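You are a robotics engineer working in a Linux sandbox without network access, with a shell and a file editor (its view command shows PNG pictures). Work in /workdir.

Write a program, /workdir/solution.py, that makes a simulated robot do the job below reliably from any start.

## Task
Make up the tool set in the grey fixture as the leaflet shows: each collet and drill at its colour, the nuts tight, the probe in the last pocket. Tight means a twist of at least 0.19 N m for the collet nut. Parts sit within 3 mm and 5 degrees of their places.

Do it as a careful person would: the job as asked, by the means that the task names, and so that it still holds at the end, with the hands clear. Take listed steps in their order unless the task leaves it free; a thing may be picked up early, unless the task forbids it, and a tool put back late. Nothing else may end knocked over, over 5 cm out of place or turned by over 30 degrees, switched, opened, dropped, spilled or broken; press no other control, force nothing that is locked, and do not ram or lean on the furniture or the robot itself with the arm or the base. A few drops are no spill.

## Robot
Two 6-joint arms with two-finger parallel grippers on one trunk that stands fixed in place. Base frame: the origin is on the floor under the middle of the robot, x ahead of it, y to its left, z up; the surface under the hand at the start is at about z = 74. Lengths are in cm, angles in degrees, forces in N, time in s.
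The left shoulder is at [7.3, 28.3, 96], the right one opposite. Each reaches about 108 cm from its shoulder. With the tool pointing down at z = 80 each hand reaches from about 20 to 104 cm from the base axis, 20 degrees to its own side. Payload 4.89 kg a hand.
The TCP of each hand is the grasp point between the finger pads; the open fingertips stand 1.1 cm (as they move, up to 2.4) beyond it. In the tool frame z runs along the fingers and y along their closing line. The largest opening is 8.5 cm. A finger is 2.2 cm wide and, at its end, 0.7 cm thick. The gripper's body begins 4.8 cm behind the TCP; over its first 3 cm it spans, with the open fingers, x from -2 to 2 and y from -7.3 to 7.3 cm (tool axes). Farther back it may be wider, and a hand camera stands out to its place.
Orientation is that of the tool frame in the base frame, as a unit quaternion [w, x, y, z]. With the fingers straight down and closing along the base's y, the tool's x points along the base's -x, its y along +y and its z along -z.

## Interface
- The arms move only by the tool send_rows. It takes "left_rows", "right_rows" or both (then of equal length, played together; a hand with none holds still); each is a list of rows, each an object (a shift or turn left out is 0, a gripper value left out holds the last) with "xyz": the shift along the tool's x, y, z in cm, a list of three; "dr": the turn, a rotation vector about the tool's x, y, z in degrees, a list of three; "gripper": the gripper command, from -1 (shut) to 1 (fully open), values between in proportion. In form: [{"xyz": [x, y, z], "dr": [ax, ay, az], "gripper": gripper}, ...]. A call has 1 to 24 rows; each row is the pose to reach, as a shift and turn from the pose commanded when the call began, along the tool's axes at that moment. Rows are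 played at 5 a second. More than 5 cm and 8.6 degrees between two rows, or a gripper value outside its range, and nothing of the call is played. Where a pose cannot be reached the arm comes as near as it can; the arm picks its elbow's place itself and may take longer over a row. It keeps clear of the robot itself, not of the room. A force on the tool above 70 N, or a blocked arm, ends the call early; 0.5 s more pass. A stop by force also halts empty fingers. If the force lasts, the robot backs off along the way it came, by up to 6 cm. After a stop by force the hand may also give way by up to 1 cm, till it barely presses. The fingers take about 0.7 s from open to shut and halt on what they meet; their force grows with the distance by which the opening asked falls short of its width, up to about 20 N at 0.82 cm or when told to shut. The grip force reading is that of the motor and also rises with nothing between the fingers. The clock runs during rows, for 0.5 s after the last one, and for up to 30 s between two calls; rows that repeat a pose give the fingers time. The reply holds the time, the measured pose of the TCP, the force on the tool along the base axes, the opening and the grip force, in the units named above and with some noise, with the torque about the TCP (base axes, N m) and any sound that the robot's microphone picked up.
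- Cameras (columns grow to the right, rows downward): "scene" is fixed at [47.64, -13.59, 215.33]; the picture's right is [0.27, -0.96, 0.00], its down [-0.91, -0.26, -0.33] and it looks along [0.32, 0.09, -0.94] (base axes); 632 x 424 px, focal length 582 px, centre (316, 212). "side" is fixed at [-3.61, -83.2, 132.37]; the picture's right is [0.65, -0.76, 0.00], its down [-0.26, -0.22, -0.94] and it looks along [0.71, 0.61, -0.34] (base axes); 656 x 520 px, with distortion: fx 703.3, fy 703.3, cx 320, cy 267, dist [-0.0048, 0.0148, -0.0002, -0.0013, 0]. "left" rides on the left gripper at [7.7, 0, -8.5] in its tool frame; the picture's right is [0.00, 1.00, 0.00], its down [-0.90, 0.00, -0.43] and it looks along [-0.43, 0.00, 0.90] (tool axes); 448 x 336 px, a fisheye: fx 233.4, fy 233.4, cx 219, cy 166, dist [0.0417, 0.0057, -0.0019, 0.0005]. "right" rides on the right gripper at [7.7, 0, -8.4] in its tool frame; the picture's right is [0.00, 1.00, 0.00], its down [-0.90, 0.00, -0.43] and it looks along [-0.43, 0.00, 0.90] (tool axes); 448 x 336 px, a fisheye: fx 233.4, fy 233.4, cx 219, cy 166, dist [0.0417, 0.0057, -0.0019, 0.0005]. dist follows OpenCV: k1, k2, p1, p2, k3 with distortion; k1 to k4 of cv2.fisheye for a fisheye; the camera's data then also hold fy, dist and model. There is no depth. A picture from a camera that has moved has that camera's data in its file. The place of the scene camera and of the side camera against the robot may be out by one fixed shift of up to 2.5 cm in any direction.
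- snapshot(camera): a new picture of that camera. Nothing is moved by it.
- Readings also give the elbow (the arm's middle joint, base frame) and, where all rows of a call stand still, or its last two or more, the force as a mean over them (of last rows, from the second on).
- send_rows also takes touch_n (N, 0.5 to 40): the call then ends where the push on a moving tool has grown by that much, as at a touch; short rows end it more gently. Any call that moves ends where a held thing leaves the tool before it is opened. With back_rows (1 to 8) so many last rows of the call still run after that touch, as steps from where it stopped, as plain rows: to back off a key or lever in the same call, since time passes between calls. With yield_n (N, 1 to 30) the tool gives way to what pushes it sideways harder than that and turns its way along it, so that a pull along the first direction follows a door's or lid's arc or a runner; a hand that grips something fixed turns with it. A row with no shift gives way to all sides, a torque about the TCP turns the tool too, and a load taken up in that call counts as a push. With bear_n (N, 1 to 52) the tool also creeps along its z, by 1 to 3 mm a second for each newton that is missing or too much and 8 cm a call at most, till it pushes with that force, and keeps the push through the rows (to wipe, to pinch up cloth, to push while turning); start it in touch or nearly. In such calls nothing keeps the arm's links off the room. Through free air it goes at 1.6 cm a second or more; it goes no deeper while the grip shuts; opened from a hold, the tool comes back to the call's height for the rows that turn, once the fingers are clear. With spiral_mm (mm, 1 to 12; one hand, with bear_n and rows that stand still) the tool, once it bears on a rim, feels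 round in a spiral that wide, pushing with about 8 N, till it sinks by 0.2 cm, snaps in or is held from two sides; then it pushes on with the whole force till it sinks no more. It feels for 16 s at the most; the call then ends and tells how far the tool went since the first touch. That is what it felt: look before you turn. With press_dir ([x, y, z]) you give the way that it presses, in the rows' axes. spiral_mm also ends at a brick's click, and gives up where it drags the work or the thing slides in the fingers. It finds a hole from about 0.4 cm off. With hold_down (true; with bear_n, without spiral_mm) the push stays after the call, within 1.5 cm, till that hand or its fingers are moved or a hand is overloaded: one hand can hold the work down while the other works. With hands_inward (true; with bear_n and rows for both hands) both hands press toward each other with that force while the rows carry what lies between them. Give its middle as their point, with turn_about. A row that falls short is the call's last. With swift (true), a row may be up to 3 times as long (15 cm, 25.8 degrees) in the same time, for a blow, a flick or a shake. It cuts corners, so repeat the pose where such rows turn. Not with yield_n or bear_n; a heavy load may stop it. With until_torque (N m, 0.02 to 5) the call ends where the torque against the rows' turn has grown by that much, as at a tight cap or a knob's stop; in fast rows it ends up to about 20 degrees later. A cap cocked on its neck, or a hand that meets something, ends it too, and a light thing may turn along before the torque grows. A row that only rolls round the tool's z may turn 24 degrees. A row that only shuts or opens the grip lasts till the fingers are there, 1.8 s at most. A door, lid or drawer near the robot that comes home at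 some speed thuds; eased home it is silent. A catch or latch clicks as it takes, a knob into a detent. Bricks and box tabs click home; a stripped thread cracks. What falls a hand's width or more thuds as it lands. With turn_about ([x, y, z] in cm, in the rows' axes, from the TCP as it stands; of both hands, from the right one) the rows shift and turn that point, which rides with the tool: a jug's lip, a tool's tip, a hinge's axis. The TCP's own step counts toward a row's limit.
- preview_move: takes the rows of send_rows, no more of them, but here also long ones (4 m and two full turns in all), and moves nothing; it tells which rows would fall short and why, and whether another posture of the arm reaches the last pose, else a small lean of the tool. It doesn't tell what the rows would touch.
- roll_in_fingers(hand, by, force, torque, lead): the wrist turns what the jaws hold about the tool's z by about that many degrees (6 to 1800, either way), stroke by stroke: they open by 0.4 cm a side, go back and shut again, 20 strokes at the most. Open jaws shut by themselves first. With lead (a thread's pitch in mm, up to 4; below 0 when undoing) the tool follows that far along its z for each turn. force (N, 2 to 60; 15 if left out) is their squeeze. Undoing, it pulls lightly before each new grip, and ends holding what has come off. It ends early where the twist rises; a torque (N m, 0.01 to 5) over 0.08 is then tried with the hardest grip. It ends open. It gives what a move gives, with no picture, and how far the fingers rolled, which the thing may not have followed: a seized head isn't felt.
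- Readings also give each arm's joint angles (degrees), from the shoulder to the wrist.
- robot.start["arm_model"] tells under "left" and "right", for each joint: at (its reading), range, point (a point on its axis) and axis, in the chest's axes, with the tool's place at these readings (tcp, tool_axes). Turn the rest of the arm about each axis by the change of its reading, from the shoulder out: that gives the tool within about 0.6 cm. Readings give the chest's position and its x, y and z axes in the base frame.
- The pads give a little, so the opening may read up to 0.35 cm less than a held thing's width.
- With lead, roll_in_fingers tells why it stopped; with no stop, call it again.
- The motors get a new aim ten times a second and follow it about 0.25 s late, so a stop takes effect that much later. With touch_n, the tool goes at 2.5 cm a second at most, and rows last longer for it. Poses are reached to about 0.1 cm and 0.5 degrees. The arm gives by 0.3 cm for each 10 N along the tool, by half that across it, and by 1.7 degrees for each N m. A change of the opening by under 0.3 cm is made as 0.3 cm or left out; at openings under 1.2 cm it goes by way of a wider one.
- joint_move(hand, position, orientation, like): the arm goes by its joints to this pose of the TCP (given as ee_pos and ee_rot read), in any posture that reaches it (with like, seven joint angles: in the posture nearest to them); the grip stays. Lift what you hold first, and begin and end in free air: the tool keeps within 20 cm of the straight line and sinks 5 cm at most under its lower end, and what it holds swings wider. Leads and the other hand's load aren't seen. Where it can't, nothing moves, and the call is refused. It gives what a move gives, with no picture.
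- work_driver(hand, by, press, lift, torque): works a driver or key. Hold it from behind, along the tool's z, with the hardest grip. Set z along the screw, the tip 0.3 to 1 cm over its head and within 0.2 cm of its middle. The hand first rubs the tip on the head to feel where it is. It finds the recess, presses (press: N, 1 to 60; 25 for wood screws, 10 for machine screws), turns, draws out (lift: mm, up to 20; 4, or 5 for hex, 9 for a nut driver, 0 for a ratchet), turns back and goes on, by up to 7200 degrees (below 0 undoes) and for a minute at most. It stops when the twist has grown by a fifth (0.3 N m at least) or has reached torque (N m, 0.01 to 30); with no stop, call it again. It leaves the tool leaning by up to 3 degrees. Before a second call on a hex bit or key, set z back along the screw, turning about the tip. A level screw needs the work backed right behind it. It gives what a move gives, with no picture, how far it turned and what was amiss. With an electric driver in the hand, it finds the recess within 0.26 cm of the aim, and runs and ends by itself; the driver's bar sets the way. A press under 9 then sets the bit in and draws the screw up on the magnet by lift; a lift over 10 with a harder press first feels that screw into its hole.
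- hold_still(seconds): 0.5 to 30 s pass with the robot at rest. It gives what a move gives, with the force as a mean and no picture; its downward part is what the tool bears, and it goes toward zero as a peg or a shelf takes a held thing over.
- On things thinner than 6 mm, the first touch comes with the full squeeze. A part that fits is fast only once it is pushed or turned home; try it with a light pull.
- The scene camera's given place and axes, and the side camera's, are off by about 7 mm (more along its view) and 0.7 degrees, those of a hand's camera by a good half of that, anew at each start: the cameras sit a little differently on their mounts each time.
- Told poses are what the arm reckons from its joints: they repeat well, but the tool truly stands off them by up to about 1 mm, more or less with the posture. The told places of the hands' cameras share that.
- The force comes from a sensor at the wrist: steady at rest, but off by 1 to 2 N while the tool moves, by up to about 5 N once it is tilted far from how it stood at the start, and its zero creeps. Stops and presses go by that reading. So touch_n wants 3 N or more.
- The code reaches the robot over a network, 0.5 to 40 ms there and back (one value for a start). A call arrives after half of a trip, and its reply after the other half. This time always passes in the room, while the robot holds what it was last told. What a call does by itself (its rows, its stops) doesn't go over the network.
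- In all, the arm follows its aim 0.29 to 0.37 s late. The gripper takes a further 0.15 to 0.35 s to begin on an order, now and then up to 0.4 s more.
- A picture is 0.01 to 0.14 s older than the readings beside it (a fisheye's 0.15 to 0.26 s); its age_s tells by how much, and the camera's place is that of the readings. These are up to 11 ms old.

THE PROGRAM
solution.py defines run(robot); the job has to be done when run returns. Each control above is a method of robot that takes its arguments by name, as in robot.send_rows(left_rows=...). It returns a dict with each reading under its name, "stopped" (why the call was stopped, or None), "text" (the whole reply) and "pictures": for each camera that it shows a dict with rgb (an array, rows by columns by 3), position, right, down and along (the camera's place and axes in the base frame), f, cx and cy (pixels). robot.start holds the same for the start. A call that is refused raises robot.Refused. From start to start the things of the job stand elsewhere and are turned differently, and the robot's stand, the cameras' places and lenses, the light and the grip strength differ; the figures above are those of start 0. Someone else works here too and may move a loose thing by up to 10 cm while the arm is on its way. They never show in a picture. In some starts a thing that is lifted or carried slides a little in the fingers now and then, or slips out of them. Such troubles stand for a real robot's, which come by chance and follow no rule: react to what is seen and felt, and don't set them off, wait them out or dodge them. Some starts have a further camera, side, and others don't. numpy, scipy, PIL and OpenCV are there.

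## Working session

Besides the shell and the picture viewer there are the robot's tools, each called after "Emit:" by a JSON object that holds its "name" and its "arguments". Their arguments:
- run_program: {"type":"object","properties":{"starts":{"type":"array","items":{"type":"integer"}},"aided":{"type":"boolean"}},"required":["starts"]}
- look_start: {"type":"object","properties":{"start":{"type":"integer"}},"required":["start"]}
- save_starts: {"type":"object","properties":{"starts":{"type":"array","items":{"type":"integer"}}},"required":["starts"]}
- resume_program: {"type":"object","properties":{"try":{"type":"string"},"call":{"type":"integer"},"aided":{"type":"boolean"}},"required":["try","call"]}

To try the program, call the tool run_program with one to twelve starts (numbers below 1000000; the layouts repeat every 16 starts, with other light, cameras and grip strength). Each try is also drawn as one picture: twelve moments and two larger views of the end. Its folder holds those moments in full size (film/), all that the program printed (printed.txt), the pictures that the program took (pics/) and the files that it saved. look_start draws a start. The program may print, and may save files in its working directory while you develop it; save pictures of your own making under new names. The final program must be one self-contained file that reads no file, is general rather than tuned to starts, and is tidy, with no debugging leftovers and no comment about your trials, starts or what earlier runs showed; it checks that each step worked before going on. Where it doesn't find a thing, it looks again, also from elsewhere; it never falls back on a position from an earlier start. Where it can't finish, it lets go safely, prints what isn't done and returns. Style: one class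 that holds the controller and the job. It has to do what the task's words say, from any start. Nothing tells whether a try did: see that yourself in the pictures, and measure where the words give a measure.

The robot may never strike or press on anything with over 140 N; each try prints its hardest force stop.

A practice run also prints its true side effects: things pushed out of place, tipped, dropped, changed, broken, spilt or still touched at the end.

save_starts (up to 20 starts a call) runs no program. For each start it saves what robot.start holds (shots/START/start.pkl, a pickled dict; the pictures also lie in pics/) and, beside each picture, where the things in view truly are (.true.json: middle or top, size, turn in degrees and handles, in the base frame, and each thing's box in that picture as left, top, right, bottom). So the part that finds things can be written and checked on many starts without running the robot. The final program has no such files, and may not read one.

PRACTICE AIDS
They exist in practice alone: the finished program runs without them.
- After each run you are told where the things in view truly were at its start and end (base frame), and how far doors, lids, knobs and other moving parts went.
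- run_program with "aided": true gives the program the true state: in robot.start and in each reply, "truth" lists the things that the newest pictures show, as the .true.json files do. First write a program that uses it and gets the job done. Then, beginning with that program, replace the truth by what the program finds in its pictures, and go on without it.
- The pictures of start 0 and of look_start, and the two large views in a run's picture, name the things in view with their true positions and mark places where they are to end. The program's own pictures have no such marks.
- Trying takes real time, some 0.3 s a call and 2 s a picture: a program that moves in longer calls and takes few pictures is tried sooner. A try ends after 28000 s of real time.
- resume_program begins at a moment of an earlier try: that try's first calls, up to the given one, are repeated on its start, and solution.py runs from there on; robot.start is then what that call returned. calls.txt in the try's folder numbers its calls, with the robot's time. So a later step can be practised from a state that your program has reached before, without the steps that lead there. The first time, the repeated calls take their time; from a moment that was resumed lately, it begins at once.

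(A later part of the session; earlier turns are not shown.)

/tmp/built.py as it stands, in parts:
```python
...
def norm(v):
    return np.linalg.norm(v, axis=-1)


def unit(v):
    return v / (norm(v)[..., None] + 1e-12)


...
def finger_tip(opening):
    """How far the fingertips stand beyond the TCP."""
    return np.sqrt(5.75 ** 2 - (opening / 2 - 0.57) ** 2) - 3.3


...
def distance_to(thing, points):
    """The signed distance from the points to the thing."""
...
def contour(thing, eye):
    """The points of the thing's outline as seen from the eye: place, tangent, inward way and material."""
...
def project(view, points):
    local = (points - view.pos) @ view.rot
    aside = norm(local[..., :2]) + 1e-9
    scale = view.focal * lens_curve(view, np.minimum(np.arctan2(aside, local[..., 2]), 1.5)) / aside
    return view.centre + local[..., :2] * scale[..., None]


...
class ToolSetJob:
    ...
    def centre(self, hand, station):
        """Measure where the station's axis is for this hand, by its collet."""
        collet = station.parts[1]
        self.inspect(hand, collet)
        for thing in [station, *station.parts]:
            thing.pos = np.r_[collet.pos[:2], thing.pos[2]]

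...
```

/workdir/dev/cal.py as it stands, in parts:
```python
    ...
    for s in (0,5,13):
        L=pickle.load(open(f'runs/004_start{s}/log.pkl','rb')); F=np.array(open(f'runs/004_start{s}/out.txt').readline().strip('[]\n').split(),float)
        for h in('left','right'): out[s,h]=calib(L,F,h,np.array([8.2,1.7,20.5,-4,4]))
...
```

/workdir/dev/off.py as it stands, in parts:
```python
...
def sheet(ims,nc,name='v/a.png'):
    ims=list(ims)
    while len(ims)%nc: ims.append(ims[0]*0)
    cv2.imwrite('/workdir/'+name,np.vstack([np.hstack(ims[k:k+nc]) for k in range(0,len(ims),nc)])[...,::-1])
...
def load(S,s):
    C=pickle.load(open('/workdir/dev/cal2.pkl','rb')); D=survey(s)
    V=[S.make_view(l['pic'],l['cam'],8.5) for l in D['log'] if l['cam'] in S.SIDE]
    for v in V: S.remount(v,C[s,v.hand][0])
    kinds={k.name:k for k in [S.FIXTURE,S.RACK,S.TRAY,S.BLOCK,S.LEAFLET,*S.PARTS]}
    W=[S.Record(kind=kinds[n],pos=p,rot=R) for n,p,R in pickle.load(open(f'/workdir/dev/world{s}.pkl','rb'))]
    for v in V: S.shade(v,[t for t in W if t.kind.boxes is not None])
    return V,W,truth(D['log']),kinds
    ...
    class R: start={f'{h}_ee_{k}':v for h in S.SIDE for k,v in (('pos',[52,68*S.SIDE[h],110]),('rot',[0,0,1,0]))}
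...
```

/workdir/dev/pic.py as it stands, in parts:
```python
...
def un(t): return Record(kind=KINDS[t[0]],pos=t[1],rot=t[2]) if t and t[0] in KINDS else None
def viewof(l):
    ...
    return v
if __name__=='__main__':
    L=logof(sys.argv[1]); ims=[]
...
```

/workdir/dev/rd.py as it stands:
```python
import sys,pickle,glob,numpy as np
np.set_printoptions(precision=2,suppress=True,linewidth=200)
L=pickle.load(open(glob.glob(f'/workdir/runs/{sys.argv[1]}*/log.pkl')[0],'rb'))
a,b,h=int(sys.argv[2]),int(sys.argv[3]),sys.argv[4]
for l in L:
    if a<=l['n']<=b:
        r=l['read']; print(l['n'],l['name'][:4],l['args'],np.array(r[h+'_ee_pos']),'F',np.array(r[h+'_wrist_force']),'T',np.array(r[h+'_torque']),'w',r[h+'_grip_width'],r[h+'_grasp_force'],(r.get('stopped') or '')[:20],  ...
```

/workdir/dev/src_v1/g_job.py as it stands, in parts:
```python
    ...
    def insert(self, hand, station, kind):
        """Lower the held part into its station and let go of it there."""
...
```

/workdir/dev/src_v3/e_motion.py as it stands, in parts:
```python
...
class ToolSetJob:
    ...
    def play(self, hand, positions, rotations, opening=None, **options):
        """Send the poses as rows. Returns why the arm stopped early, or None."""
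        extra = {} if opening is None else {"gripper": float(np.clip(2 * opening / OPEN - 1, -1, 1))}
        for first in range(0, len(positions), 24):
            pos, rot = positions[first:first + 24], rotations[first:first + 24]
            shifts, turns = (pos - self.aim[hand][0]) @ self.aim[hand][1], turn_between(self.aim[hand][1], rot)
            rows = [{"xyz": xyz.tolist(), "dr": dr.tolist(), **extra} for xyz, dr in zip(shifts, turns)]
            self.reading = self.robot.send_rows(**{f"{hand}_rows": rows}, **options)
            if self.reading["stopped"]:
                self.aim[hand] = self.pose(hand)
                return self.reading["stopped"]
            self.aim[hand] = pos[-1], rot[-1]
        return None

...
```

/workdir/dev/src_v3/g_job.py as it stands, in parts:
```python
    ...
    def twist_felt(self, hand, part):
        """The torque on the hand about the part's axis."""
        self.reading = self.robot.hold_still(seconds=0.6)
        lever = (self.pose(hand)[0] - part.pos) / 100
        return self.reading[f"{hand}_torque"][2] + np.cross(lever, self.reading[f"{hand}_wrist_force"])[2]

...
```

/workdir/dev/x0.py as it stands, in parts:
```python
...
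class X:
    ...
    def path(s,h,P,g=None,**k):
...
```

```bash
cd /workdir/dev; sed -n 105,131p src/b_geom.py; cat > loadset.py <<'E'
import sys; sys.path.insert(0,'/workdir/dev')
from pic import *
out=[]
for f in sorted(glob.glob('/workdir/runs/0[12][0-9]_start*/log.pkl')):
    run=f.split('/')[-2]
    if int(run[:3])<17: continue
    L=pickle.load(open(f,'rb')); last=None
    for l in L:
        if 'pic' in l and 'check_load' in l.get('by',[]):
            h=l['args']['camera']; key=(l['load'][h][0],'lower' in l['by'] and 'carry' not in l['by'])
            if key[1]: continue
            l['run']=run; out.append(l)
pickle.dump(out,open('loads.pkl','wb'))
import collections
print(len(out),collections.Counter(l['load'][l['args']['camera']][0].split()[-1] for l in out))
E
python3 loadset.py; grep -c "load True" ../runs/0{18,19,20,21}*/out.txt | tr '\n' ' ' | sed 's/..\/runs\///g; s/\/out.txt//g'
```

```text
    centres = np.stack(centres, -2) * mirror + shoulder(hand)
    return (wrist + HAND_LENGTH * z) * mirror + shoulder(hand), frame(z * mirror, x * mirror), centres


def finger_tip(opening):
    """How far the fingertips stand beyond the TCP."""
    return np.sqrt(5.75 ** 2 - (opening / 2 - 0.57) ** 2) - 3.3


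@lru_cache(maxsize=None)
def hand_spheres(opening):
    """Rows of (x, y, z, radius) in the tool frame that cover the gripper and its camera."""
    pad, tip = opening / 2, finger_tip(opening)
    root, knuckle = tip - 4.45, (6.2, -6.4 - 2.3 * opening / OPEN)
    bars = [((pad + 0.38, tip - 0.38), (pad + 0.38, root + 0.7), (-0.72, 0, 0.72), 0.38, 6),
            ((pad, tip), (pad + 0.75, tip), (-1.1, 0, 1.1), 0.0, 2),
            ((pad + 0.85, tip - 1.1), (pad + 0.85, root), (-0.58, 0.58), 0.52, 5),
            ((pad + 1.5, root - 0.65), (pad + 2.5, root - 0.65), (-0.7, 0.7), 0.7, 2),
            ((pad + 2.5, root - 0.65), knuckle, (-0.5, 0.5), 0.9, 5),
            ((pad + 0.75, root), (1.3, -7.75), (-1.3, 1.3), 0.65, 5),
            ((5.0, knuckle[1] - 1), (2.2, -7.0), (0,), 2.0, 2)]
    spheres = [(x, side * y, z, radius) for start, end, xs, radius, count in bars
               for y, z in np.linspace(start, end, count) for x in xs for side in (1, -1)]
    spheres += [(0, 0, -7.0, 2.0), (8.0, 0, -10.0, 2.6), (5.5, 0, -11.5, 2.0)]
    spheres += [(-4.4, y, z, 1.4) for y in (-0.8, 0.8) for z in (-9.7, -11.5, -13.3)]
    return np.array(spheres + [(0, 0, z, 4.2) for z in (-11.5, -14.5, -17.5, -20.5)])

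324 Counter({'holder': 104, 'collet': 69, 'drill': 63, 'nut': 61, 'probe': 27})
018_start12:0 018_start5:5 018_start6:4 018_start8:14 019_start1:6 019_start12:9 019_start8:1 019_start9:10 020_start10:2 020_start11:3 020_start2:1 020_start4:2 021_start32:6 021_start35:3 021_start37:2 021_start38:5 
```

```bash
cd /workdir/dev; cat > loadview.py <<'E'
import sys; sys.path.insert(0,'/workdir/dev')
from pic import *
D=pickle.load(open('/workdir/dev/loads.pkl','rb'))
def fam(l): return l['load'][l['args']['camera']][0].split()[-1]
def strip(l,things,v=None,W=46,Z=1,y0=0,y1=336,text=''):
    v=v or viewof(l); im=cv2.imdecode(l['pic']['rgb'],-1); cx=int(v.centre[0])
    im=np.ascontiguousarray(cv2.resize(im[y0:y1,cx-W:cx+W],None,fx=Z,fy=Z,interpolation=cv2.INTER_CUBIC))
    for t,col in zip(things,[(255,0,255),(0,255,0)]):
        P,_,_,m=contour(t,v.pos)
        for q in (project(v,P)-[cx-W,y0]+.5)*Z-.5:
            x,y=np.round(q).astype(int)
            if 0<=x<im.shape[1] and 0<=y<im.shape[0]: im[y:y+1+(Z>1),x:x+1+(Z>1)]=col
    cv2.putText(im,text,(1,10),0,0.35,(255,255,255),1)
    return im
if __name__=='__main__':
    ims=[]
    for i,l in enumerate(D):
        if fam(l)==sys.argv[1]:
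            v=viewof(l); ims.append(strip(l,[v.load],v,int(sys.argv[2]),1,int(sys.argv[3]),int(sys.argv[4]),f'{i}'))
    sheet(ims,int(sys.argv[5]))
E
python3 loadview.py drill 30 40 270 21; cp ../v/a.png ../v/b.png; python3 loadview.py probe 70 0 336 9
```

```text
(no output)
```

View /workdir/v/b.png

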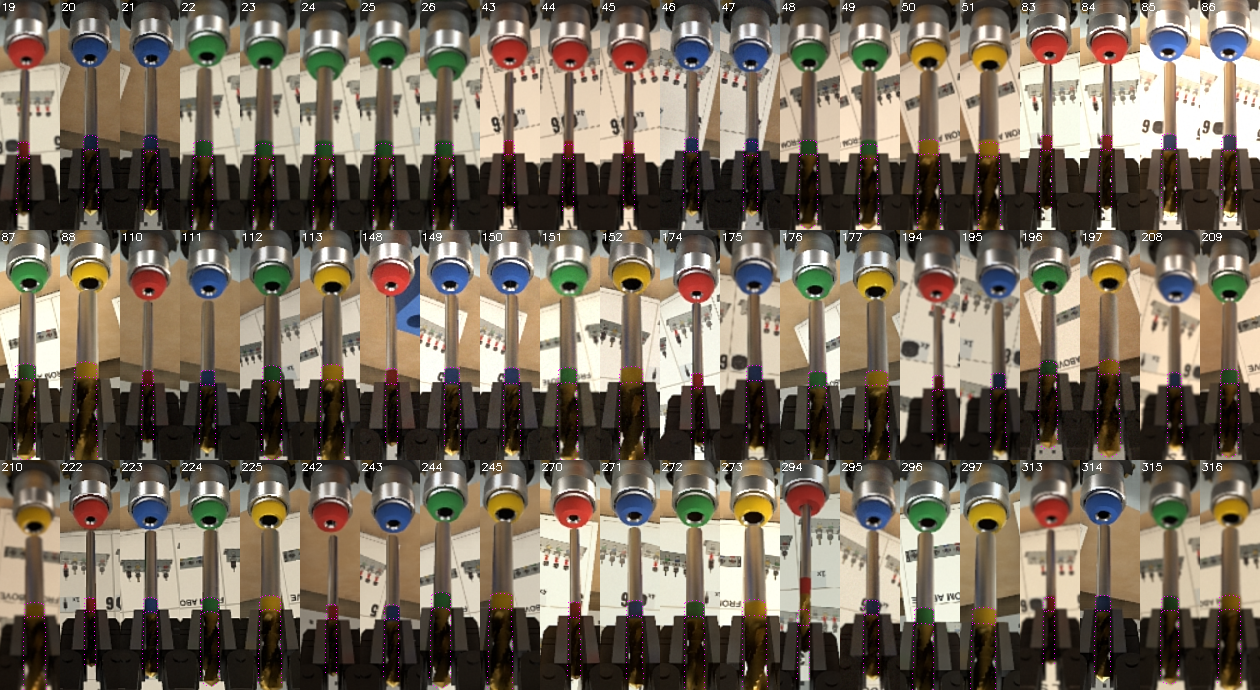

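View /workdir/v/a.png

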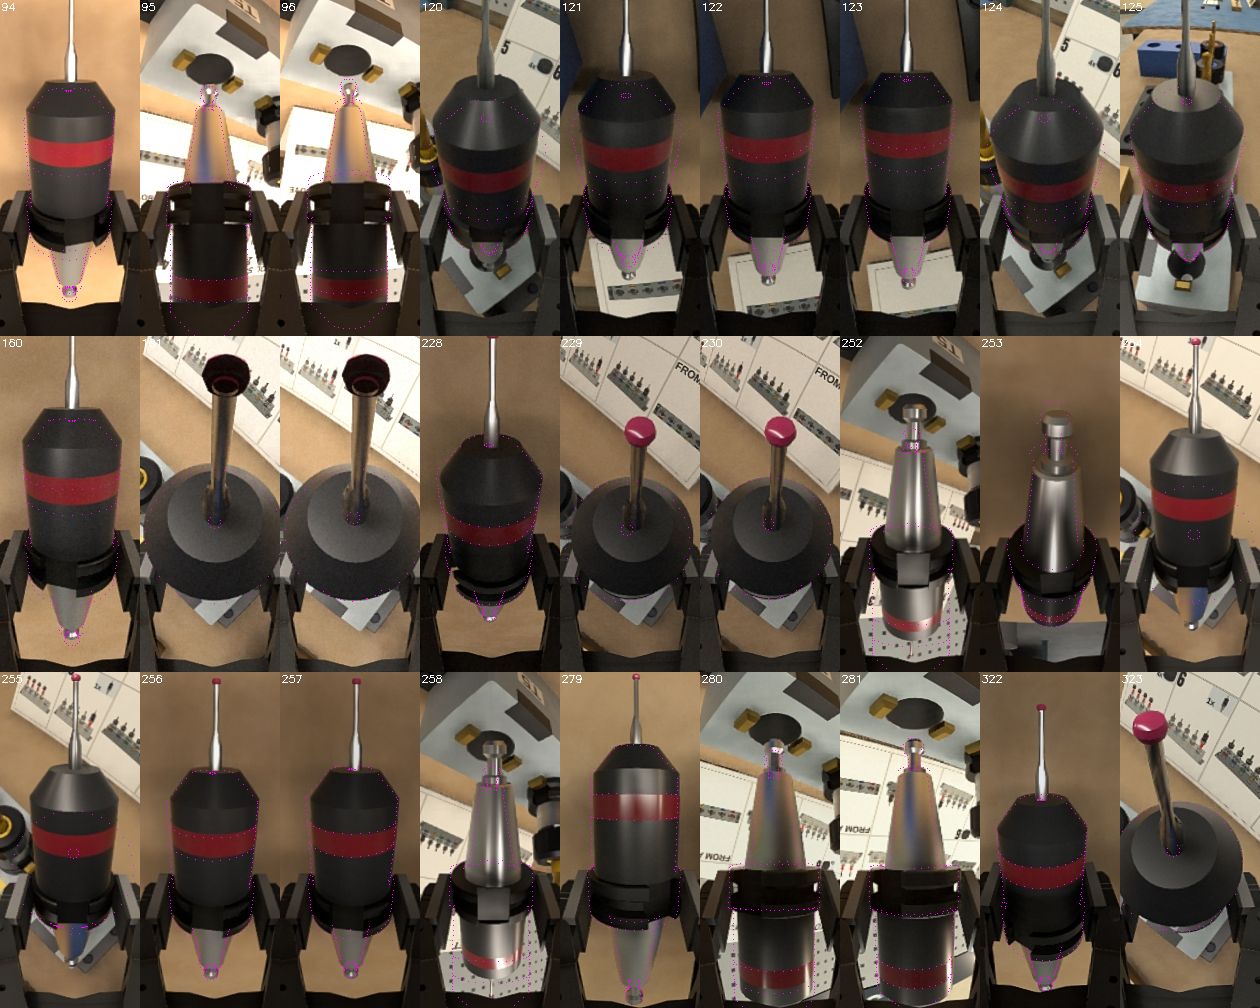

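```bash
cd /workdir/dev; grep -n "balance" src/*.py | grep -v c_kinds; cat > com.py <<'E'
import sys; sys.path.insert(0,'/workdir/dev')
from pic import *
res={}
for f in sorted(glob.glob('/workdir/runs/0[12][0-9]_start*/log.pkl')):
    run=f.split('/')[-2]
    if int(run[:3])<18: continue
    L=pickle.load(open(f,'rb')); gf=[]
    for i,l in enumerate(L):
        if 'pic' in l and 'check_load' in l.get('by',[]) and 'carry' in l['by']:
            h=l['args']['camera']; t=un(l['load'][h])
            if t.kind.length<11: continue
            j=i-1
            while j>0 and L[j]['name']=='send_rows' and L[j]['read'][h+'_grasp_force']>5: j-=1
            if L[j]['name']!='send_rows': continue
            a,b=L[j]['read'],L[j+2]['read']
            w,x,y,z=b[h+'_ee_rot']; R=Rotation.from_quat([x,y,z,w]).as_matrix()
            ax=R@t.rot[:,2]
            gf.append(b[h+'_grasp_force'])
            if abs(ax[2])>0.2: continue
            dF=np.subtract(b[h+'_wrist_force'],a[h+'_wrist_force']); dT=np.subtract(b[h+'_torque'],a[h+'_torque'])
            W=-dF[2]; r=100*np.array([dT[1],-dT[0],0])/W
            res.setdefault(t.kind.name,[]).append((W,(r-R@t.pos)@(ax*[1,1,0]),(np.array([0,0,1.4])-t.pos)@t.rot[:,2]))
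    print(run,np.round(np.median(gf),1),end='; ')
for k,v in res.items():
    v=np.array(v); print('\n',k,len(v),np.median(v,0),v.std(0)); 
    if k=='probe': print(v.T)
E
python3 com.py; grep -n -B12 -A3 "fingers missed the holder" ../runs/021_start32/out.txt | grep -v "^--" | cut -c1-210 | head -90
```

```text
src/d_pics.py:50:    """A picture with its camera, its colours balanced on the table's, and the fingers blanked out."""
018_start6 21.8; 018_start8 32.6; 019_start1 38.6; 019_start12 23.7; 019_start8 32.7; 019_start9 28.6; 020_start10 25.7; 020_start11 27.9; 020_start2 34.8; 020_start4 40.2; 021_start32 28.8; 021_start35 29.6; 021_start37 41.4; 021_start38 26.6; 
 holder 70 [5.   7.55 8.15] [0.39 1.22 0.18]

 probe 17 [6.3  9.77 8.14] [0.67 1.15 0.5 ]
[[ 5.7   6.8   6.3   6.2   5.8   7.4   6.9   7.1   6.1   6.6   4.9   6.4   5.5   6.1   6.6   7.6   6.1 ]
 [ 9.79 10.99  8.81 10.96 10.51 11.71  9.64  9.54  9.77  9.4   7.91 11.02  8.22  9.43 11.62 11.72  9.16]
 [ 8.18  8.1   7.74  7.69  8.19  8.14  8.16  8.14  8.18  8.15  8.14  8.15  8.13  7.58  8.13 10.05  8.15]]
35-  #72 t238 pick plan(left holder[94.53 23.99 76.24]t89 z[ 0.29  0.08 -0.96] cam-0.3 w2.35 o4.6 s4.73) slide[5.8  1.53]0.0 [_,_]
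36-    #75 refind holder[94.47 24.04 76.24]t89 b0.62 n1
37-    #75 refind holder[94.51 24.02 76.24]t89 b0.64 n3
38-  #80 stopped in row 3 (left hand): the force on the tool change
39-  -> release holder[100.4   25.57  76.25]t89
40-  #88 refind holder[100.29  25.5   76.25]t90 b0.71 n2
41-#88 t288 drag right holder[ 88.   -27.15  76.36]t92
42-  #96 refind holder[ 87.83 -27.14  76.33]t92 b0.47 n2
43-  #96 t321 pick plan(right holder[ 87.83 -27.14  76.33]t92 z[ 0.08  0.44 -0.89] cam-0.2 w3.16 o5.9 s3.02) slide[ 5.99 -2.04]-6.0 [_,_]
44-    #99 refind holder[ 88.04 -27.14  76.33]t92 b0.49 n1
45-    #99 refind holder[ 87.84 -27.13  76.32]t92 b0.44 n3
46-    #102 stopped in row 1 (right hand): the held thing left the too
47:    #102 TROUBLE in pick: the fingers missed the holder
48:Mishap: the fingers missed the holder.
49-#102 t345 let_go 
50-#104 t349 survey 
51-    take_stock #147 cpu247 [] missing []
57-  #166 refind holder[ 86.76 -26.97  76.05]t77 b0.49 n2
58-  #166 t503 pick plan(right holder[ 86.76 -26.97  76.05]t77 z[ 0.19 -0.14 -0.97] cam-0.2 w2.0 o4.2 s-2.47) slide[-0.26 -0.97]-6.0 [_,_]
59-    #169 refind holder[ 86.8  -26.87  76.05]t77 b0.63 n1
60-    #169 refind holder[ 86.78 -26.89  76.04]t77 b0.52 n3
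61-  #174 stopped in row 2 (right hand): the force on the tool chang
62-  -> release holder[ 86.56 -27.77  76.77]t77
63-  #182 refind holder[ 87.21 -27.8   76.68]t76 b0.37 n2
64-#182 t545 drag right holder[ 87.21 -27.8   76.68]t76
65-  #187 refind holder[ 87.32 -27.81  76.6 ]t75 b0.38 n2
66-  #187 t577 pick plan(right holder[ 87.32 -27.81  76.6 ]t75 z[ 0.36  0.03 -0.93] cam0.3 w3.16 o7.3 s3.22) slide[ 9.89 -1.81]6.0 [_,_]
67-    #191 refind holder[ 87.81 -27.89  76.6 ]t75 b0.50 n1
68-    #191 refind holder[ 87.48 -27.84  76.04]t75 b0.48 n3
69:    #194 TROUBLE in pick: the fingers missed the holder
70:Mishap: the fingers missed the holder.
71-#194 t611 let_go 
72-#196 t615 survey 
73-    take_stock #239 cpu362 [] missing []
74-    holder[ 87.32 -27.62  75.89]t79 b0.60
75-    rummage #251 cpu362 [[ 93.44 -29.35  74.  ]] missing []
76-#251 t736 drag right holder[ 87.32 -27.62  76.08]t79
77-  #256 refind holder[ 87.24 -27.59  76.02]t76 b0.48 n2
78-  #256 t755 pick plan(right holder[ 87.24 -27.59  76.02]t76 z[-0.07 -0.03 -1.  ] cam0.1 w1.1 o4.4 s-2.90) slide[ 2.23 -0.11]6.0 [_,_]
79-    #259 refind holder[ 87.31 -27.54  76.02]t76 b0.67 n1
80-    #259 refind holder[ 87.3  -27.53  76.01]t76 b0.54 n3
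81:    #262 TROUBLE in pick: the fingers missed the holder
82:Mishap: the fingers missed the holder.
83-#262 t774 let_go 
84-#264 t777 survey 
85-    take_stock #307 cpu416 [] missing []
135-  #482 refind holder[ 85.73 -27.32  76.02]t76 b0.51 n2
136-  #482 t1429 pick plan(right holder[ 85.73 -27.32  76.02]t76 z[ 0.11 -0.13 -0.99] cam0.1 w2.0 o3.5 s-2.52) slide[ 1.89 -0.66]-6.0 [_,_]
137-    #485 refind holder[ 85.8  -27.36  76.02]t76 b0.49 n1
138-    #485 refind holder[ 85.74 -27.33  76.02]t76 b0.50 n3
139-  #490 stopped in row 3 (right hand): the force on the tool chang
140-  -> release holder[ 87.88 -27.22  76.07]t76
141-  #497 refind holder[ 87.78 -27.71  76.03]t75 b0.48 n2
142-#497 t1473 drag right holder[ 87.78 -27.71  76.03]t75
143-  #502 refind holder[ 87.81 -27.72  76.16]t74 b0.46 n2
144-  #502 t1508 pick plan(right holder[ 87.81 -27.72  76.16]t74 z[ 0.15 -0.58 -0.8 ] cam-0.4 w3.16 o5.4 s2.20) slide[10.08 -1.57]36.0 [_,_]
145-    #505 refind holder[ 87.94 -27.77  76.16]t74 b0.32 n1
146-    #505 refind holder[ 87.83 -27.72  76.1 ]t75 b0.40 n3
147:    #508 TROUBLE in pick: the fingers missed the holder
148:Mishap: the fingers missed the holder.
149-#508 t1542 let_go 
150-#510 t1546 survey 
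151-    take_stock #553 cpu869 [] missing []
152-    holder[ 87.82 -27.88  76.09]t91 b0.65
153-    rummage #565 cpu871 [[ 94.09 -28.88  74.  ]] missing []
154-#565 t1674 drag right holder[ 87.82 -27.88  76.27]t91
155-  #570 refind holder[ 87.69 -27.83  76.3 ]t91 b0.56 n2
156-  #570 t1713 pick plan(right holder[ 87.69 -27.83  76.3 ]t91 z[ 0.04  0.33 -0.94] cam0.2 w3.16 o7.3 s2.41) slide[ 5.88 -1.18]-6.0 [_,_]
157-    #574 refind holder[ 87.93 -27.94  76.3 ]t91 b0.56 n1
158-    #574 refind holder[ 87.67 -27.86  76.34]t92 b0.50 n3
159:    #577 TROUBLE in pick: the fingers missed the holder
160:Mishap: the fingers missed the holder.
161-#577 t1757 let_go 
162-#579 t1761 survey 
163-    take_stock #622 cpu1003 [] missing []
164-    holder[ 85.91 -29.08  76.13]t90 b0.64
165-    rummage #634 cpu1005 [[ 93.91 -29.62  74.  ]] missing []
166-#634 t1888 drag right holder[ 85.91 -29.08  76.27]t90
167-  #639 refind holder[ 85.73 -29.12  76.31]t91 b0.52 n2
168-  #639 t1919 pick plan(right holder[ 85.73 -29.12  76.31]t91 z[ 0.08  0.21 -0.97] cam0.2 w3.16 o6.6 s1.15) slide[ 8.  -0.1]-12.0 [_,_]
169-    #643 refind holder[ 85.97 -29.17  76.31]t91 b0.64 n1
170-    #643 refind holder[ 85.73 -29.14  76.36]t92 b0.51 n3
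171:    #646 TROUBLE in pick: the fingers missed the holder
172:Mishap: the fingers missed the holder.
173-#646 t1955 let_go 
174-#648 t1959 survey 
175-    take_stock #691 cpu1109 [] missing []
```

```bash
cd /workdir; for r in "100 103" "192 195" "260 263" "506 509" "575 578" "644 647"; do python3 dev/rd.py 021_start32 $r right | cut -c1-150 | sed -n 2,3p; done; sed -n 175,200p runs/021_start32/out.txt | cut -c1-200; sed -n 86,134p runs/021_start32/out.txt | grep -v refind | cut -c1-200; python3 dev/pic.py 021_start32 99 191 574 643
```

```text
101 send {'touch_n': 6} [ 94.9  -27.98  78.11] F [-1.  -1.6  2.9] T [ 0.   -0.15 -0.02] w 5.92 0.0   
102 send {} [ 94.9  -27.98  78.11] F [-1.  -1.7  2.8] T [ 0.03 -0.15 -0.03] w 0.0 20.1 stopped in row 1 (ri  
193 send {'touch_n': 6} [ 93.42 -29.35  79.93] F [-0.8 -0.9 -0.6] T [ 0.14 -0.14  0.16] w 7.33 0.0   
194 send {} [ 93.56 -29.24  80.13] F [2.9 1.4 1.8] T [ 0.17 -0.22  0.1 ] w 0.0 19.1   
261 send {'touch_n': 6} [ 81.23 -24.19  76.68] F [ 0.2 -0.4  0.9] T [0.03 0.03 0.03] w 4.45 0.0   
262 send {} [ 81.23 -24.19  76.69] F [-0.2 -0.5  0.8] T [ 0.07 -0.03  0.04] w 0.0 20.8   
507 send {'touch_n': 6} [ 94.17 -28.85  79.84] F [-0.4 -0.3 -4.7] T [-0.31 -0.03  0.11] w 5.44 0.1   
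508 send {} [ 94.18 -28.85  79.86] F [-0.1 -1.5 -3.9] T [-0.25 -0.12  0.2 ] w 0.0 23.2   
576 send {'touch_n': 6} [ 93.87 -29.55  77.63] F [-1.4 -2.   2.3] T [ 0.15 -0.2  -0.01] w 7.33 0.0   
577 send {} [ 93.88 -29.52  77.63] F [-0.9 -1.2  2.7] T [ 0.01 -0.15 -0.01] w 0.0 21.2   
645 send {'touch_n': 6} [ 92.79 -29.23  78.28] F [-0.9 -1.4  2.2] T [ 0.16 -0.11  0.06] w 6.66 0.0   
646 send {} [ 92.83 -29.21  78.3 ] F [ 0.9 -0.4  2.6] T [ 0.17 -0.11  0.04] w 0.0 22.7   
    take_stock #691 cpu1109 [] missing []
    holder[ 85.33 -29.22  76.06]t91 b0.67
    rummage #703 cpu1110 [[ 92.78 -29.26  74.  ]] missing []
#703 t2083 drag right holder[ 85.33 -29.22  76.29]t91
  #708 refind holder[ 85.16 -29.12  76.31]t91 b0.52 n2
  #708 t2107 pick plan(right holder[ 85.16 -29.12  76.31]t91 z[-0.   -0.43 -0.9 ] cam0.1 w2.35 o3.4 s-0.08) slide[-1.76  1.38]6.0 [_,_]
    #711 refind holder[ 85.25 -29.17  76.31]t91 b0.40 n1
    #711 refind holder[ 85.19 -29.18  76.32]t92 b0.48 n3
  #716 stopped in row 3 (right hand): the force on the tool chang
  -> release holder[ 83.41 -27.89  76.33]t91
  #723 refind holder[ 83.44 -27.94  76.15]t91 b0.59 n2
#723 t2149 drag right holder[ 83.44 -27.94  76.15]t91
  #728 refind holder[ 83.44 -27.91  76.14]t91 b0.59 n2
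  #728 t2176 pick plan(right holder[ 83.44 -27.91  76.14]t91 z[ 0.08 -0.42 -0.9 ] cam-0.1 w2.95 o5.2 s0.72) slide[0.04 1.  ]6.0 [_,_]
    #731 refind holder[ 83.59 -27.89  76.14]t91 b0.62 n1
    #731 refind holder[ 83.47 -27.89  76.14]t91 b0.59 n3
  #736 stopped in row 2 (right hand): the force on the tool chang
  -> release holder[ 83.47 -27.08  76.25]t91
  #743 refind holder[ 83.57 -27.08  76.13]t90 b0.57 n2
#743 t2218 drag right holder[ 83.57 -27.08  76.13]t90
  #748 refind holder[ 83.61 -27.1   76.12]t90 b0.61 n2
  #748 t2244 pick plan(right holder[ 83.61 -27.1   76.12]t90 z[-0.11 -0.34 -0.93] cam0.1 w2.95 o5.2 s1.39) slide[-2.   -0.01]0.0 [_,_]
    #751 refind holder[ 83.76 -27.07  76.12]t90 b0.49 n1
    #751 refind holder[ 83.63 -27.1   76.13]t90 b0.57 n3
  #756 stopped in row 3 (right hand): the force on the tool chang
  -> release holder[ 81.66 -27.15  76.14]t90
    rummage #319 cpu417 [[ 81.22 -24.27  74.  ]] missing []
#319 t895 drag right holder[ 87.41 -27.53  76.06]t78
  #324 t913 pick plan(right holder[ 87.35 -27.5   76.01]t76 z[ 0.1  -0.12 -0.99] cam0.1 w2.0 o5.4 s-2.64) slide[-1.72  1.02]-6.0 [_,_]
  #331 stopped in row 6 (right hand): the held thing left the too
  #332 stopped in row 4 (right hand): the force on the tool chang
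  -> release holder[ 86.58 -25.15  76.25]t74
  #339 TROUBLE in inspect: the holder isn't where it was
Mishap: the holder isn't where it was.
#339 t947 let_go 
#339 t947 survey 
    take_stock #383 cpu513 [] missing []
    rummage #395 cpu515 [[ 86.58 -25.15  74.  ]] missing []
#395 t1074 drag right holder[ 87.44 -27.34  76.08]t79
  #400 t1111 pick plan(right holder[ 87.39 -27.32  76.02]t76 z[ 0.13 -0.04 -0.99] cam0.1 w2.0 o3.0 s-2.72) slide[-2.22 -0.26]-6.0 [_,_]
  #408 stopped in row 3 (right hand): the force on the tool chang
  -> release holder[ 85.24 -27.73  76.15]t75
#416 t1160 drag right holder[ 85.32 -27.72  76.08]t75
  #421 t1191 pick plan(right holder[ 85.31 -27.72  76.03]t76 z[-0.01 -0.1  -1.  ] cam0.0 w2.0 o4.2 s-2.86) slide[0.4  0.92]6.0 [_,_]
  #430 stopped in row 3 (right hand): the force on the tool chang
  -> release holder[ 85.66 -26.78  76.04]t76
#437 t1241 drag right holder[ 85.56 -26.91  76.01]t76
  #442 t1272 pick plan(right holder[ 85.61 -26.97  76.05]t75 z[ 0.13 -0.08 -0.99] cam0.1 w2.0 o3.5 s-2.92) slide[ 1.88 -0.68]-6.0 [_,_]
  #450 stopped in row 4 (right hand): the force on the tool chang
  -> release holder[ 87.84 -26.89  76.07]t75
#457 t1317 drag right holder[ 87.68 -27.34  76.03]t77
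  #462 t1350 pick plan(right holder[ 87.7  -27.37  76.09]t75 z[ 0.13 -0.11 -0.99] cam0.1 w2.0 o3.5 s-2.75) slide[-2.22 -0.23]-6.0 [_,_]
  #470 stopped in row 3 (right hand): the force on the tool chang
  -> release holder[ 85.73 -26.93  76.11]t74
#477 t1396 drag right holder[ 85.72 -27.3   76.04]t75
```

View /workdir/v/a.png

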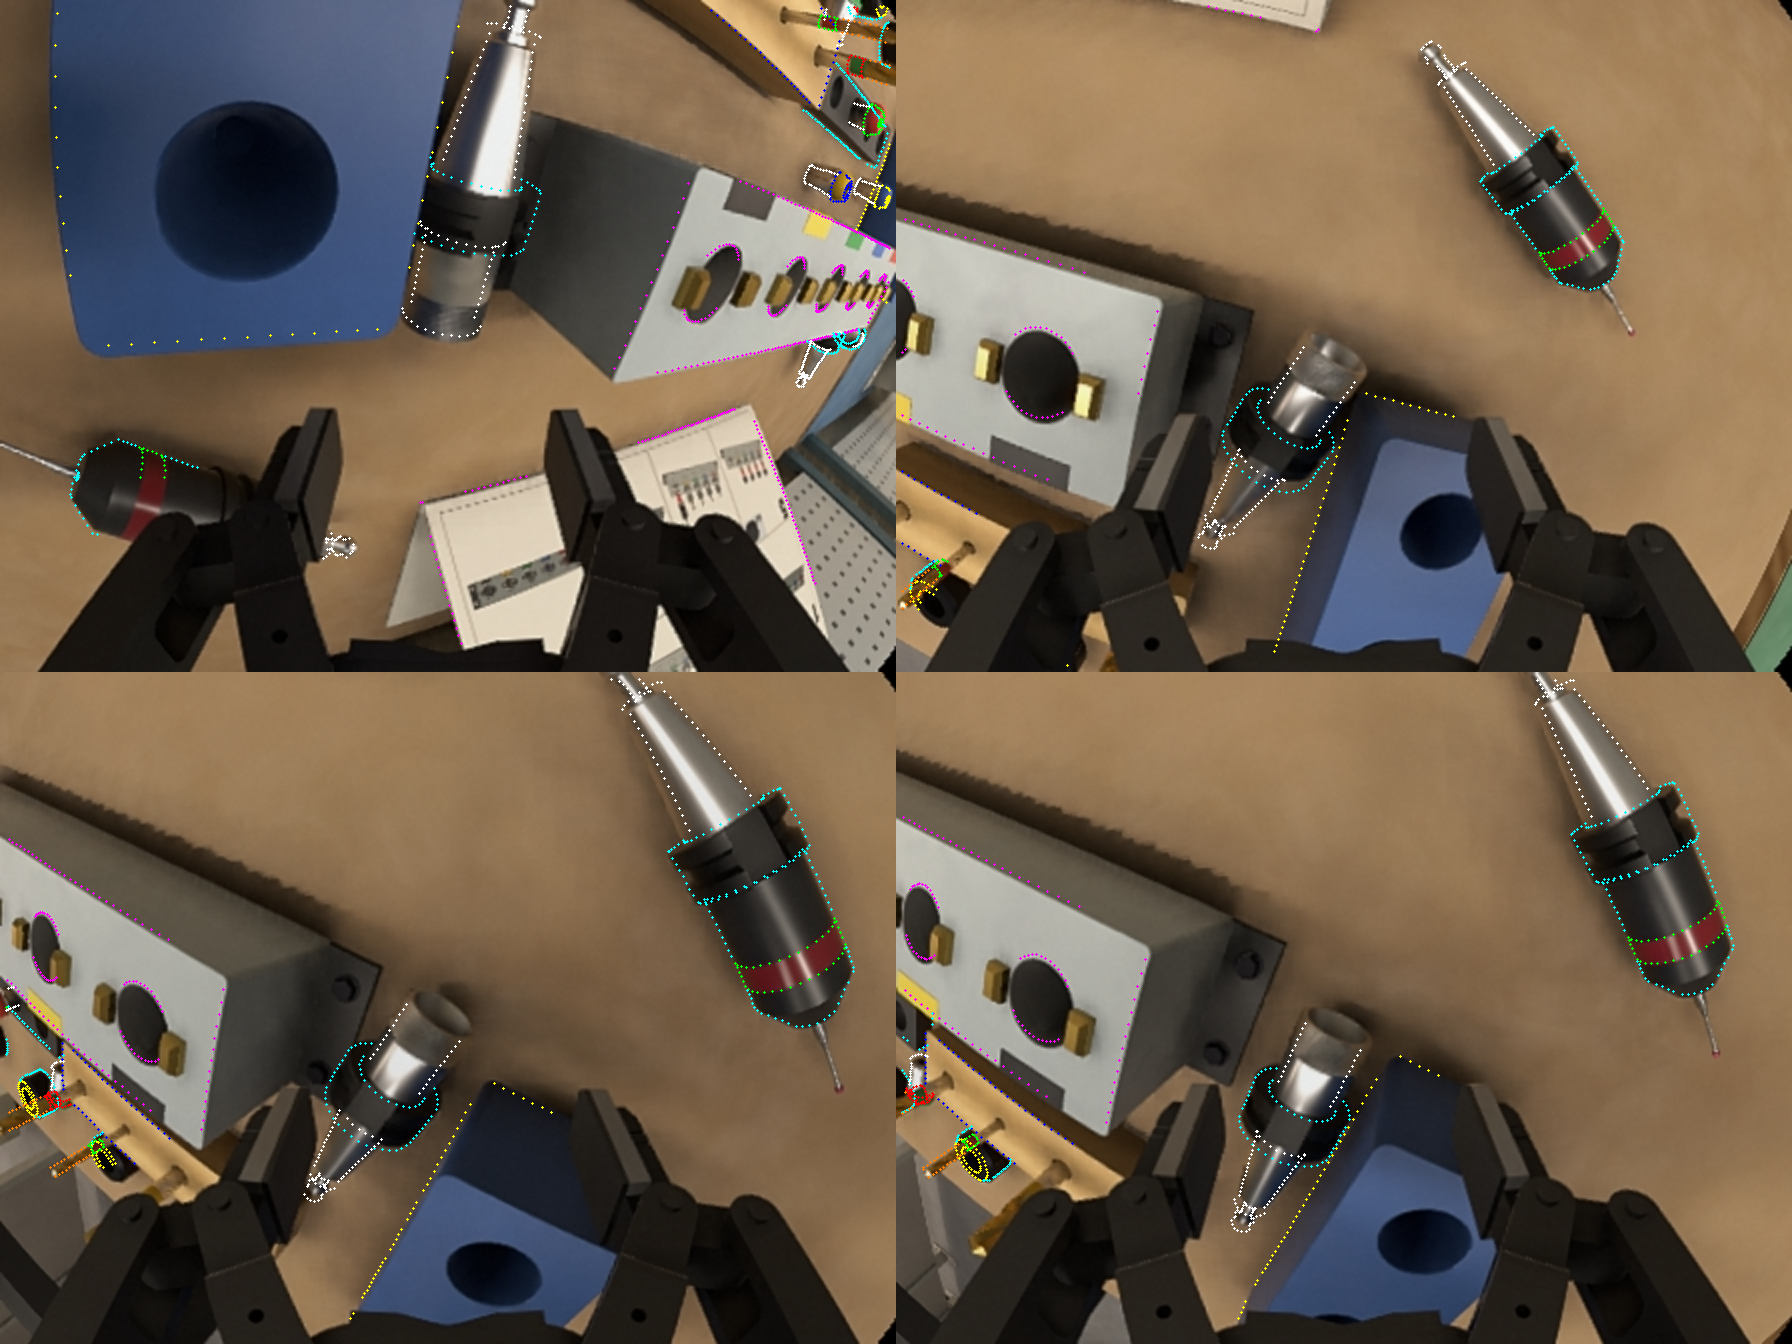

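```bash
cd /workdir/dev; cat > weak.py <<'E'
import sys; sys.path.insert(0,'/workdir/dev')
from pic import *
for f in sorted(glob.glob('/workdir/runs/0[12][0-9]_start*/log.pkl')):
    run=f.split('/')[-2]
    if int(run[:3])<19: continue
    L=pickle.load(open(f,'rb'))
    for i,l in enumerate(L):
        if 'pic' in l and l.get('by',[])[-4:-2]==['drag','pick'] and i+6<len(L) and L[i+2]['args'].get('touch_n')==6:
            h=l['args']['camera']; b=L[i+2]['read']; p=np.array(b[h+'_ee_pos'])
            w,x,y,z=b[h+'_ee_rot']; R=Rotation.from_quat([x,y,z,w]).as_matrix()
            T=[un(t) for t in l['things'] if un(t) and un(t).kind.boxes is None]
            t=min(T,key=lambda t:distance_to(t,p+2*R[:,2]))
            ax=t.rot[:,2]@R; o=(t.pos-p)@R
            w=L[i+3]['read'][h+'_grip_width']; tip=finger_tip(w or 3)
            # pad corners against the axis in the pad plane
            a2=unit(ax[[0,2]]); n=np.array([-a2[1],a2[0]]); n*=np.sign(n[1]); C=np.array([[-1.1,tip],[1.1,tip]])-o[[0,2]]
            s=C@a2/norm(ax[[0,2]]); c=C@n
            print(run[:3],run[9:],l['n'],t.kind.name[:6],f"t{np.degrees(np.arccos(t.rot[2,2])):.0f} site{s} cov{c} skew{np.degrees(np.arcsin(ax[1])):.0f} roll{np.degrees(np.arcsin(R[2,1])):.0f} w{w}",(L[i+2]['read']['stopped'] or '')[:9],'|',(L[i+4]['read']['stopped'] or '')[15:60],L[i+4]['read'][h+'_grip_width'])
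E
python3 weak.py
```

```text
020 10 56 holder t91 site[13.83 11.25] cov[0.1  0.33] skew32 roll-9 w3.36  |  3.21
020 11 53 probe t90 site[4.26 2.07] cov[0.85 0.36] skew12 roll0 w2.48  |  2.45
020 2 56 holder t90 site[-0.13  1.97] cov[-0.26  0.41] skew-0 roll-20 w1.09  |  4.11
020 2 128 holder t89 site[ 1.97 -0.11] cov[ 0.38 -0.32] skew0 roll20 w1.8  |  1.09
020 2 149 holder t90 site[6.57 8.93] cov[0.38 0.83] skew-24 roll-4 w5.0  |  5.0
020 4 55 holder t91 site[10.43 12.63] cov[0.75 0.76] skew-0 roll20 w3.16  |  3.16
020 4 77 probe t91 site[ 1.82 -0.12] cov[ 0.36 -0.75] skew11 roll-0 w1.08  |  4.64
020 4 146 probe t91 site[-1.57  0.34] cov[0.09 1.18] skew-0 roll0 w1.05  |  1.05
020 4 167 probe t91 site[3.47 5.48] cov[-0.63  0.27] skew0 roll0 w2.81  |  2.81
021 32 54 holder t92 site[4.48 2.28] cov[0.79 0.83] skew-0 roll-25 w2.43  |  2.43
021 32 75 holder t89 site[2.1  4.19] cov[0.32 1.  ] skew-0 roll-0 w2.43  |  2.43
021 32 99 holder t92 site[14.62 12.39] cov[0.1  0.34] skew-12 roll25 w0.0  |  5.92
021 32 169 holder t77 site[3.45 1.25] cov[0.25 0.27] skew-1 roll-5 w2.05  |  0.0
021 32 191 holder t75 site[12.32 14.9 ] cov[0.85 0.62] skew32 roll5 w0.0  |  7.36
021 32 259 holder t76 site[ 0.1  -2.19] cov[ 0.32 -0.34] skew-23 roll-2 w0.0  |  4.51
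021 32 327 holder t76 site[0.27 2.66] cov[0.07 0.3 ] skew24 roll6 w1.89  | 6 (right hand): the held thing left the tool; 0.0
021 32 403 holder t76 site[0.45 2.64] cov[0.05 0.24] skew0 roll-0 w1.82  |  1.82
021 32 425 holder t76 site[0.45 2.6 ] cov[-0.19  0.27] skew-0 roll6 w1.92  |  1.89
021 32 445 holder t75 site[0.32 2.56] cov[0.08 0.32] skew12 roll4 w1.92  |  1.89
021 32 465 holder t75 site[0.45 2.69] cov[0.08 0.3 ] skew12 roll5 w1.95  |  1.89
021 32 485 holder t76 site[0.35 2.59] cov[0.01 0.25] skew12 roll6 w1.92  |  1.82
021 32 505 holder t74 site[14.64 12.45] cov[0.14 0.34] skew0 roll-29 w0.0  |  5.44
021 32 574 holder t91 site[11.23 13.83] cov[0.8  0.86] skew32 roll-18 w0.0  |  7.33
021 32 643 holder t91 site[12.39 14.8 ] cov[0.36 0.18] skew25 roll-10 w0.0  |  6.69
021 32 711 holder t91 site[2.5  4.69] cov[0.75 0.53] skew-0 roll25 w2.43  |  2.43
021 32 731 holder t91 site[6.59 4.41] cov[0.58 0.81] skew-1 roll-25 w3.01  |  3.01
021 32 751 holder t90 site[6.51 4.32] cov[0.77 0.53] skew-0 roll-20 w3.01  |  3.01
021 35 57 holder t90 site[5.9  8.13] cov[-0.02  0.21] skew12 roll-24 w4.79  |  4.76
021 35 78 holder t89 site[ 8.12 10.23] cov[ 0.28 -1.  ] skew-32 roll-13 w4.79  |  4.79
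021 35 157 holder t90 site[7.11 9.31] cov[1.04 0.14] skew-24 roll-0 w5.0  |  5.0
021 35 993 probe t92 site[3.36 5.55] cov[0.11 0.33] skew-0 roll-30 w2.79  |  2.79
021 35 1014 probe t91 site[5.66 3.28] cov[ 0.26 -0.02] skew-24 roll15 w2.79  |  2.79
021 38 821 red co t82 site[1.27 3.62] cov[0.04 1.06] skew34 roll1 w2.57  |  2.48
```

```bash
cd /workdir/dev; python3 loadview.py holder 58 0 336 15; python3 - <<'E'
import cv2
a=cv2.imread('/workdir/v/a.png'); print(a.shape); cv2.imwrite('/workdir/v/b.png',a[:336*4]); cv2.imwrite('/workdir/v/c.png',a[336*4:])
E
python3 loadview.py collet 36 120 270 18; cp ../v/a.png ../v/d.png; python3 loadview.py nut 50 120 270 13; python3 - <<'E'
import cv2,numpy as np
a,b=cv2.imread('/workdir/v/d.png'),cv2.imread('/workdir/v/a.png'); w=min(a.shape[1],b.shape[1]); cv2.imwrite('/workdir/v/a.png',np.vstack([a[:,:w],b[:,:w]]))
E
```

```text
(2352, 1740, 3)
```

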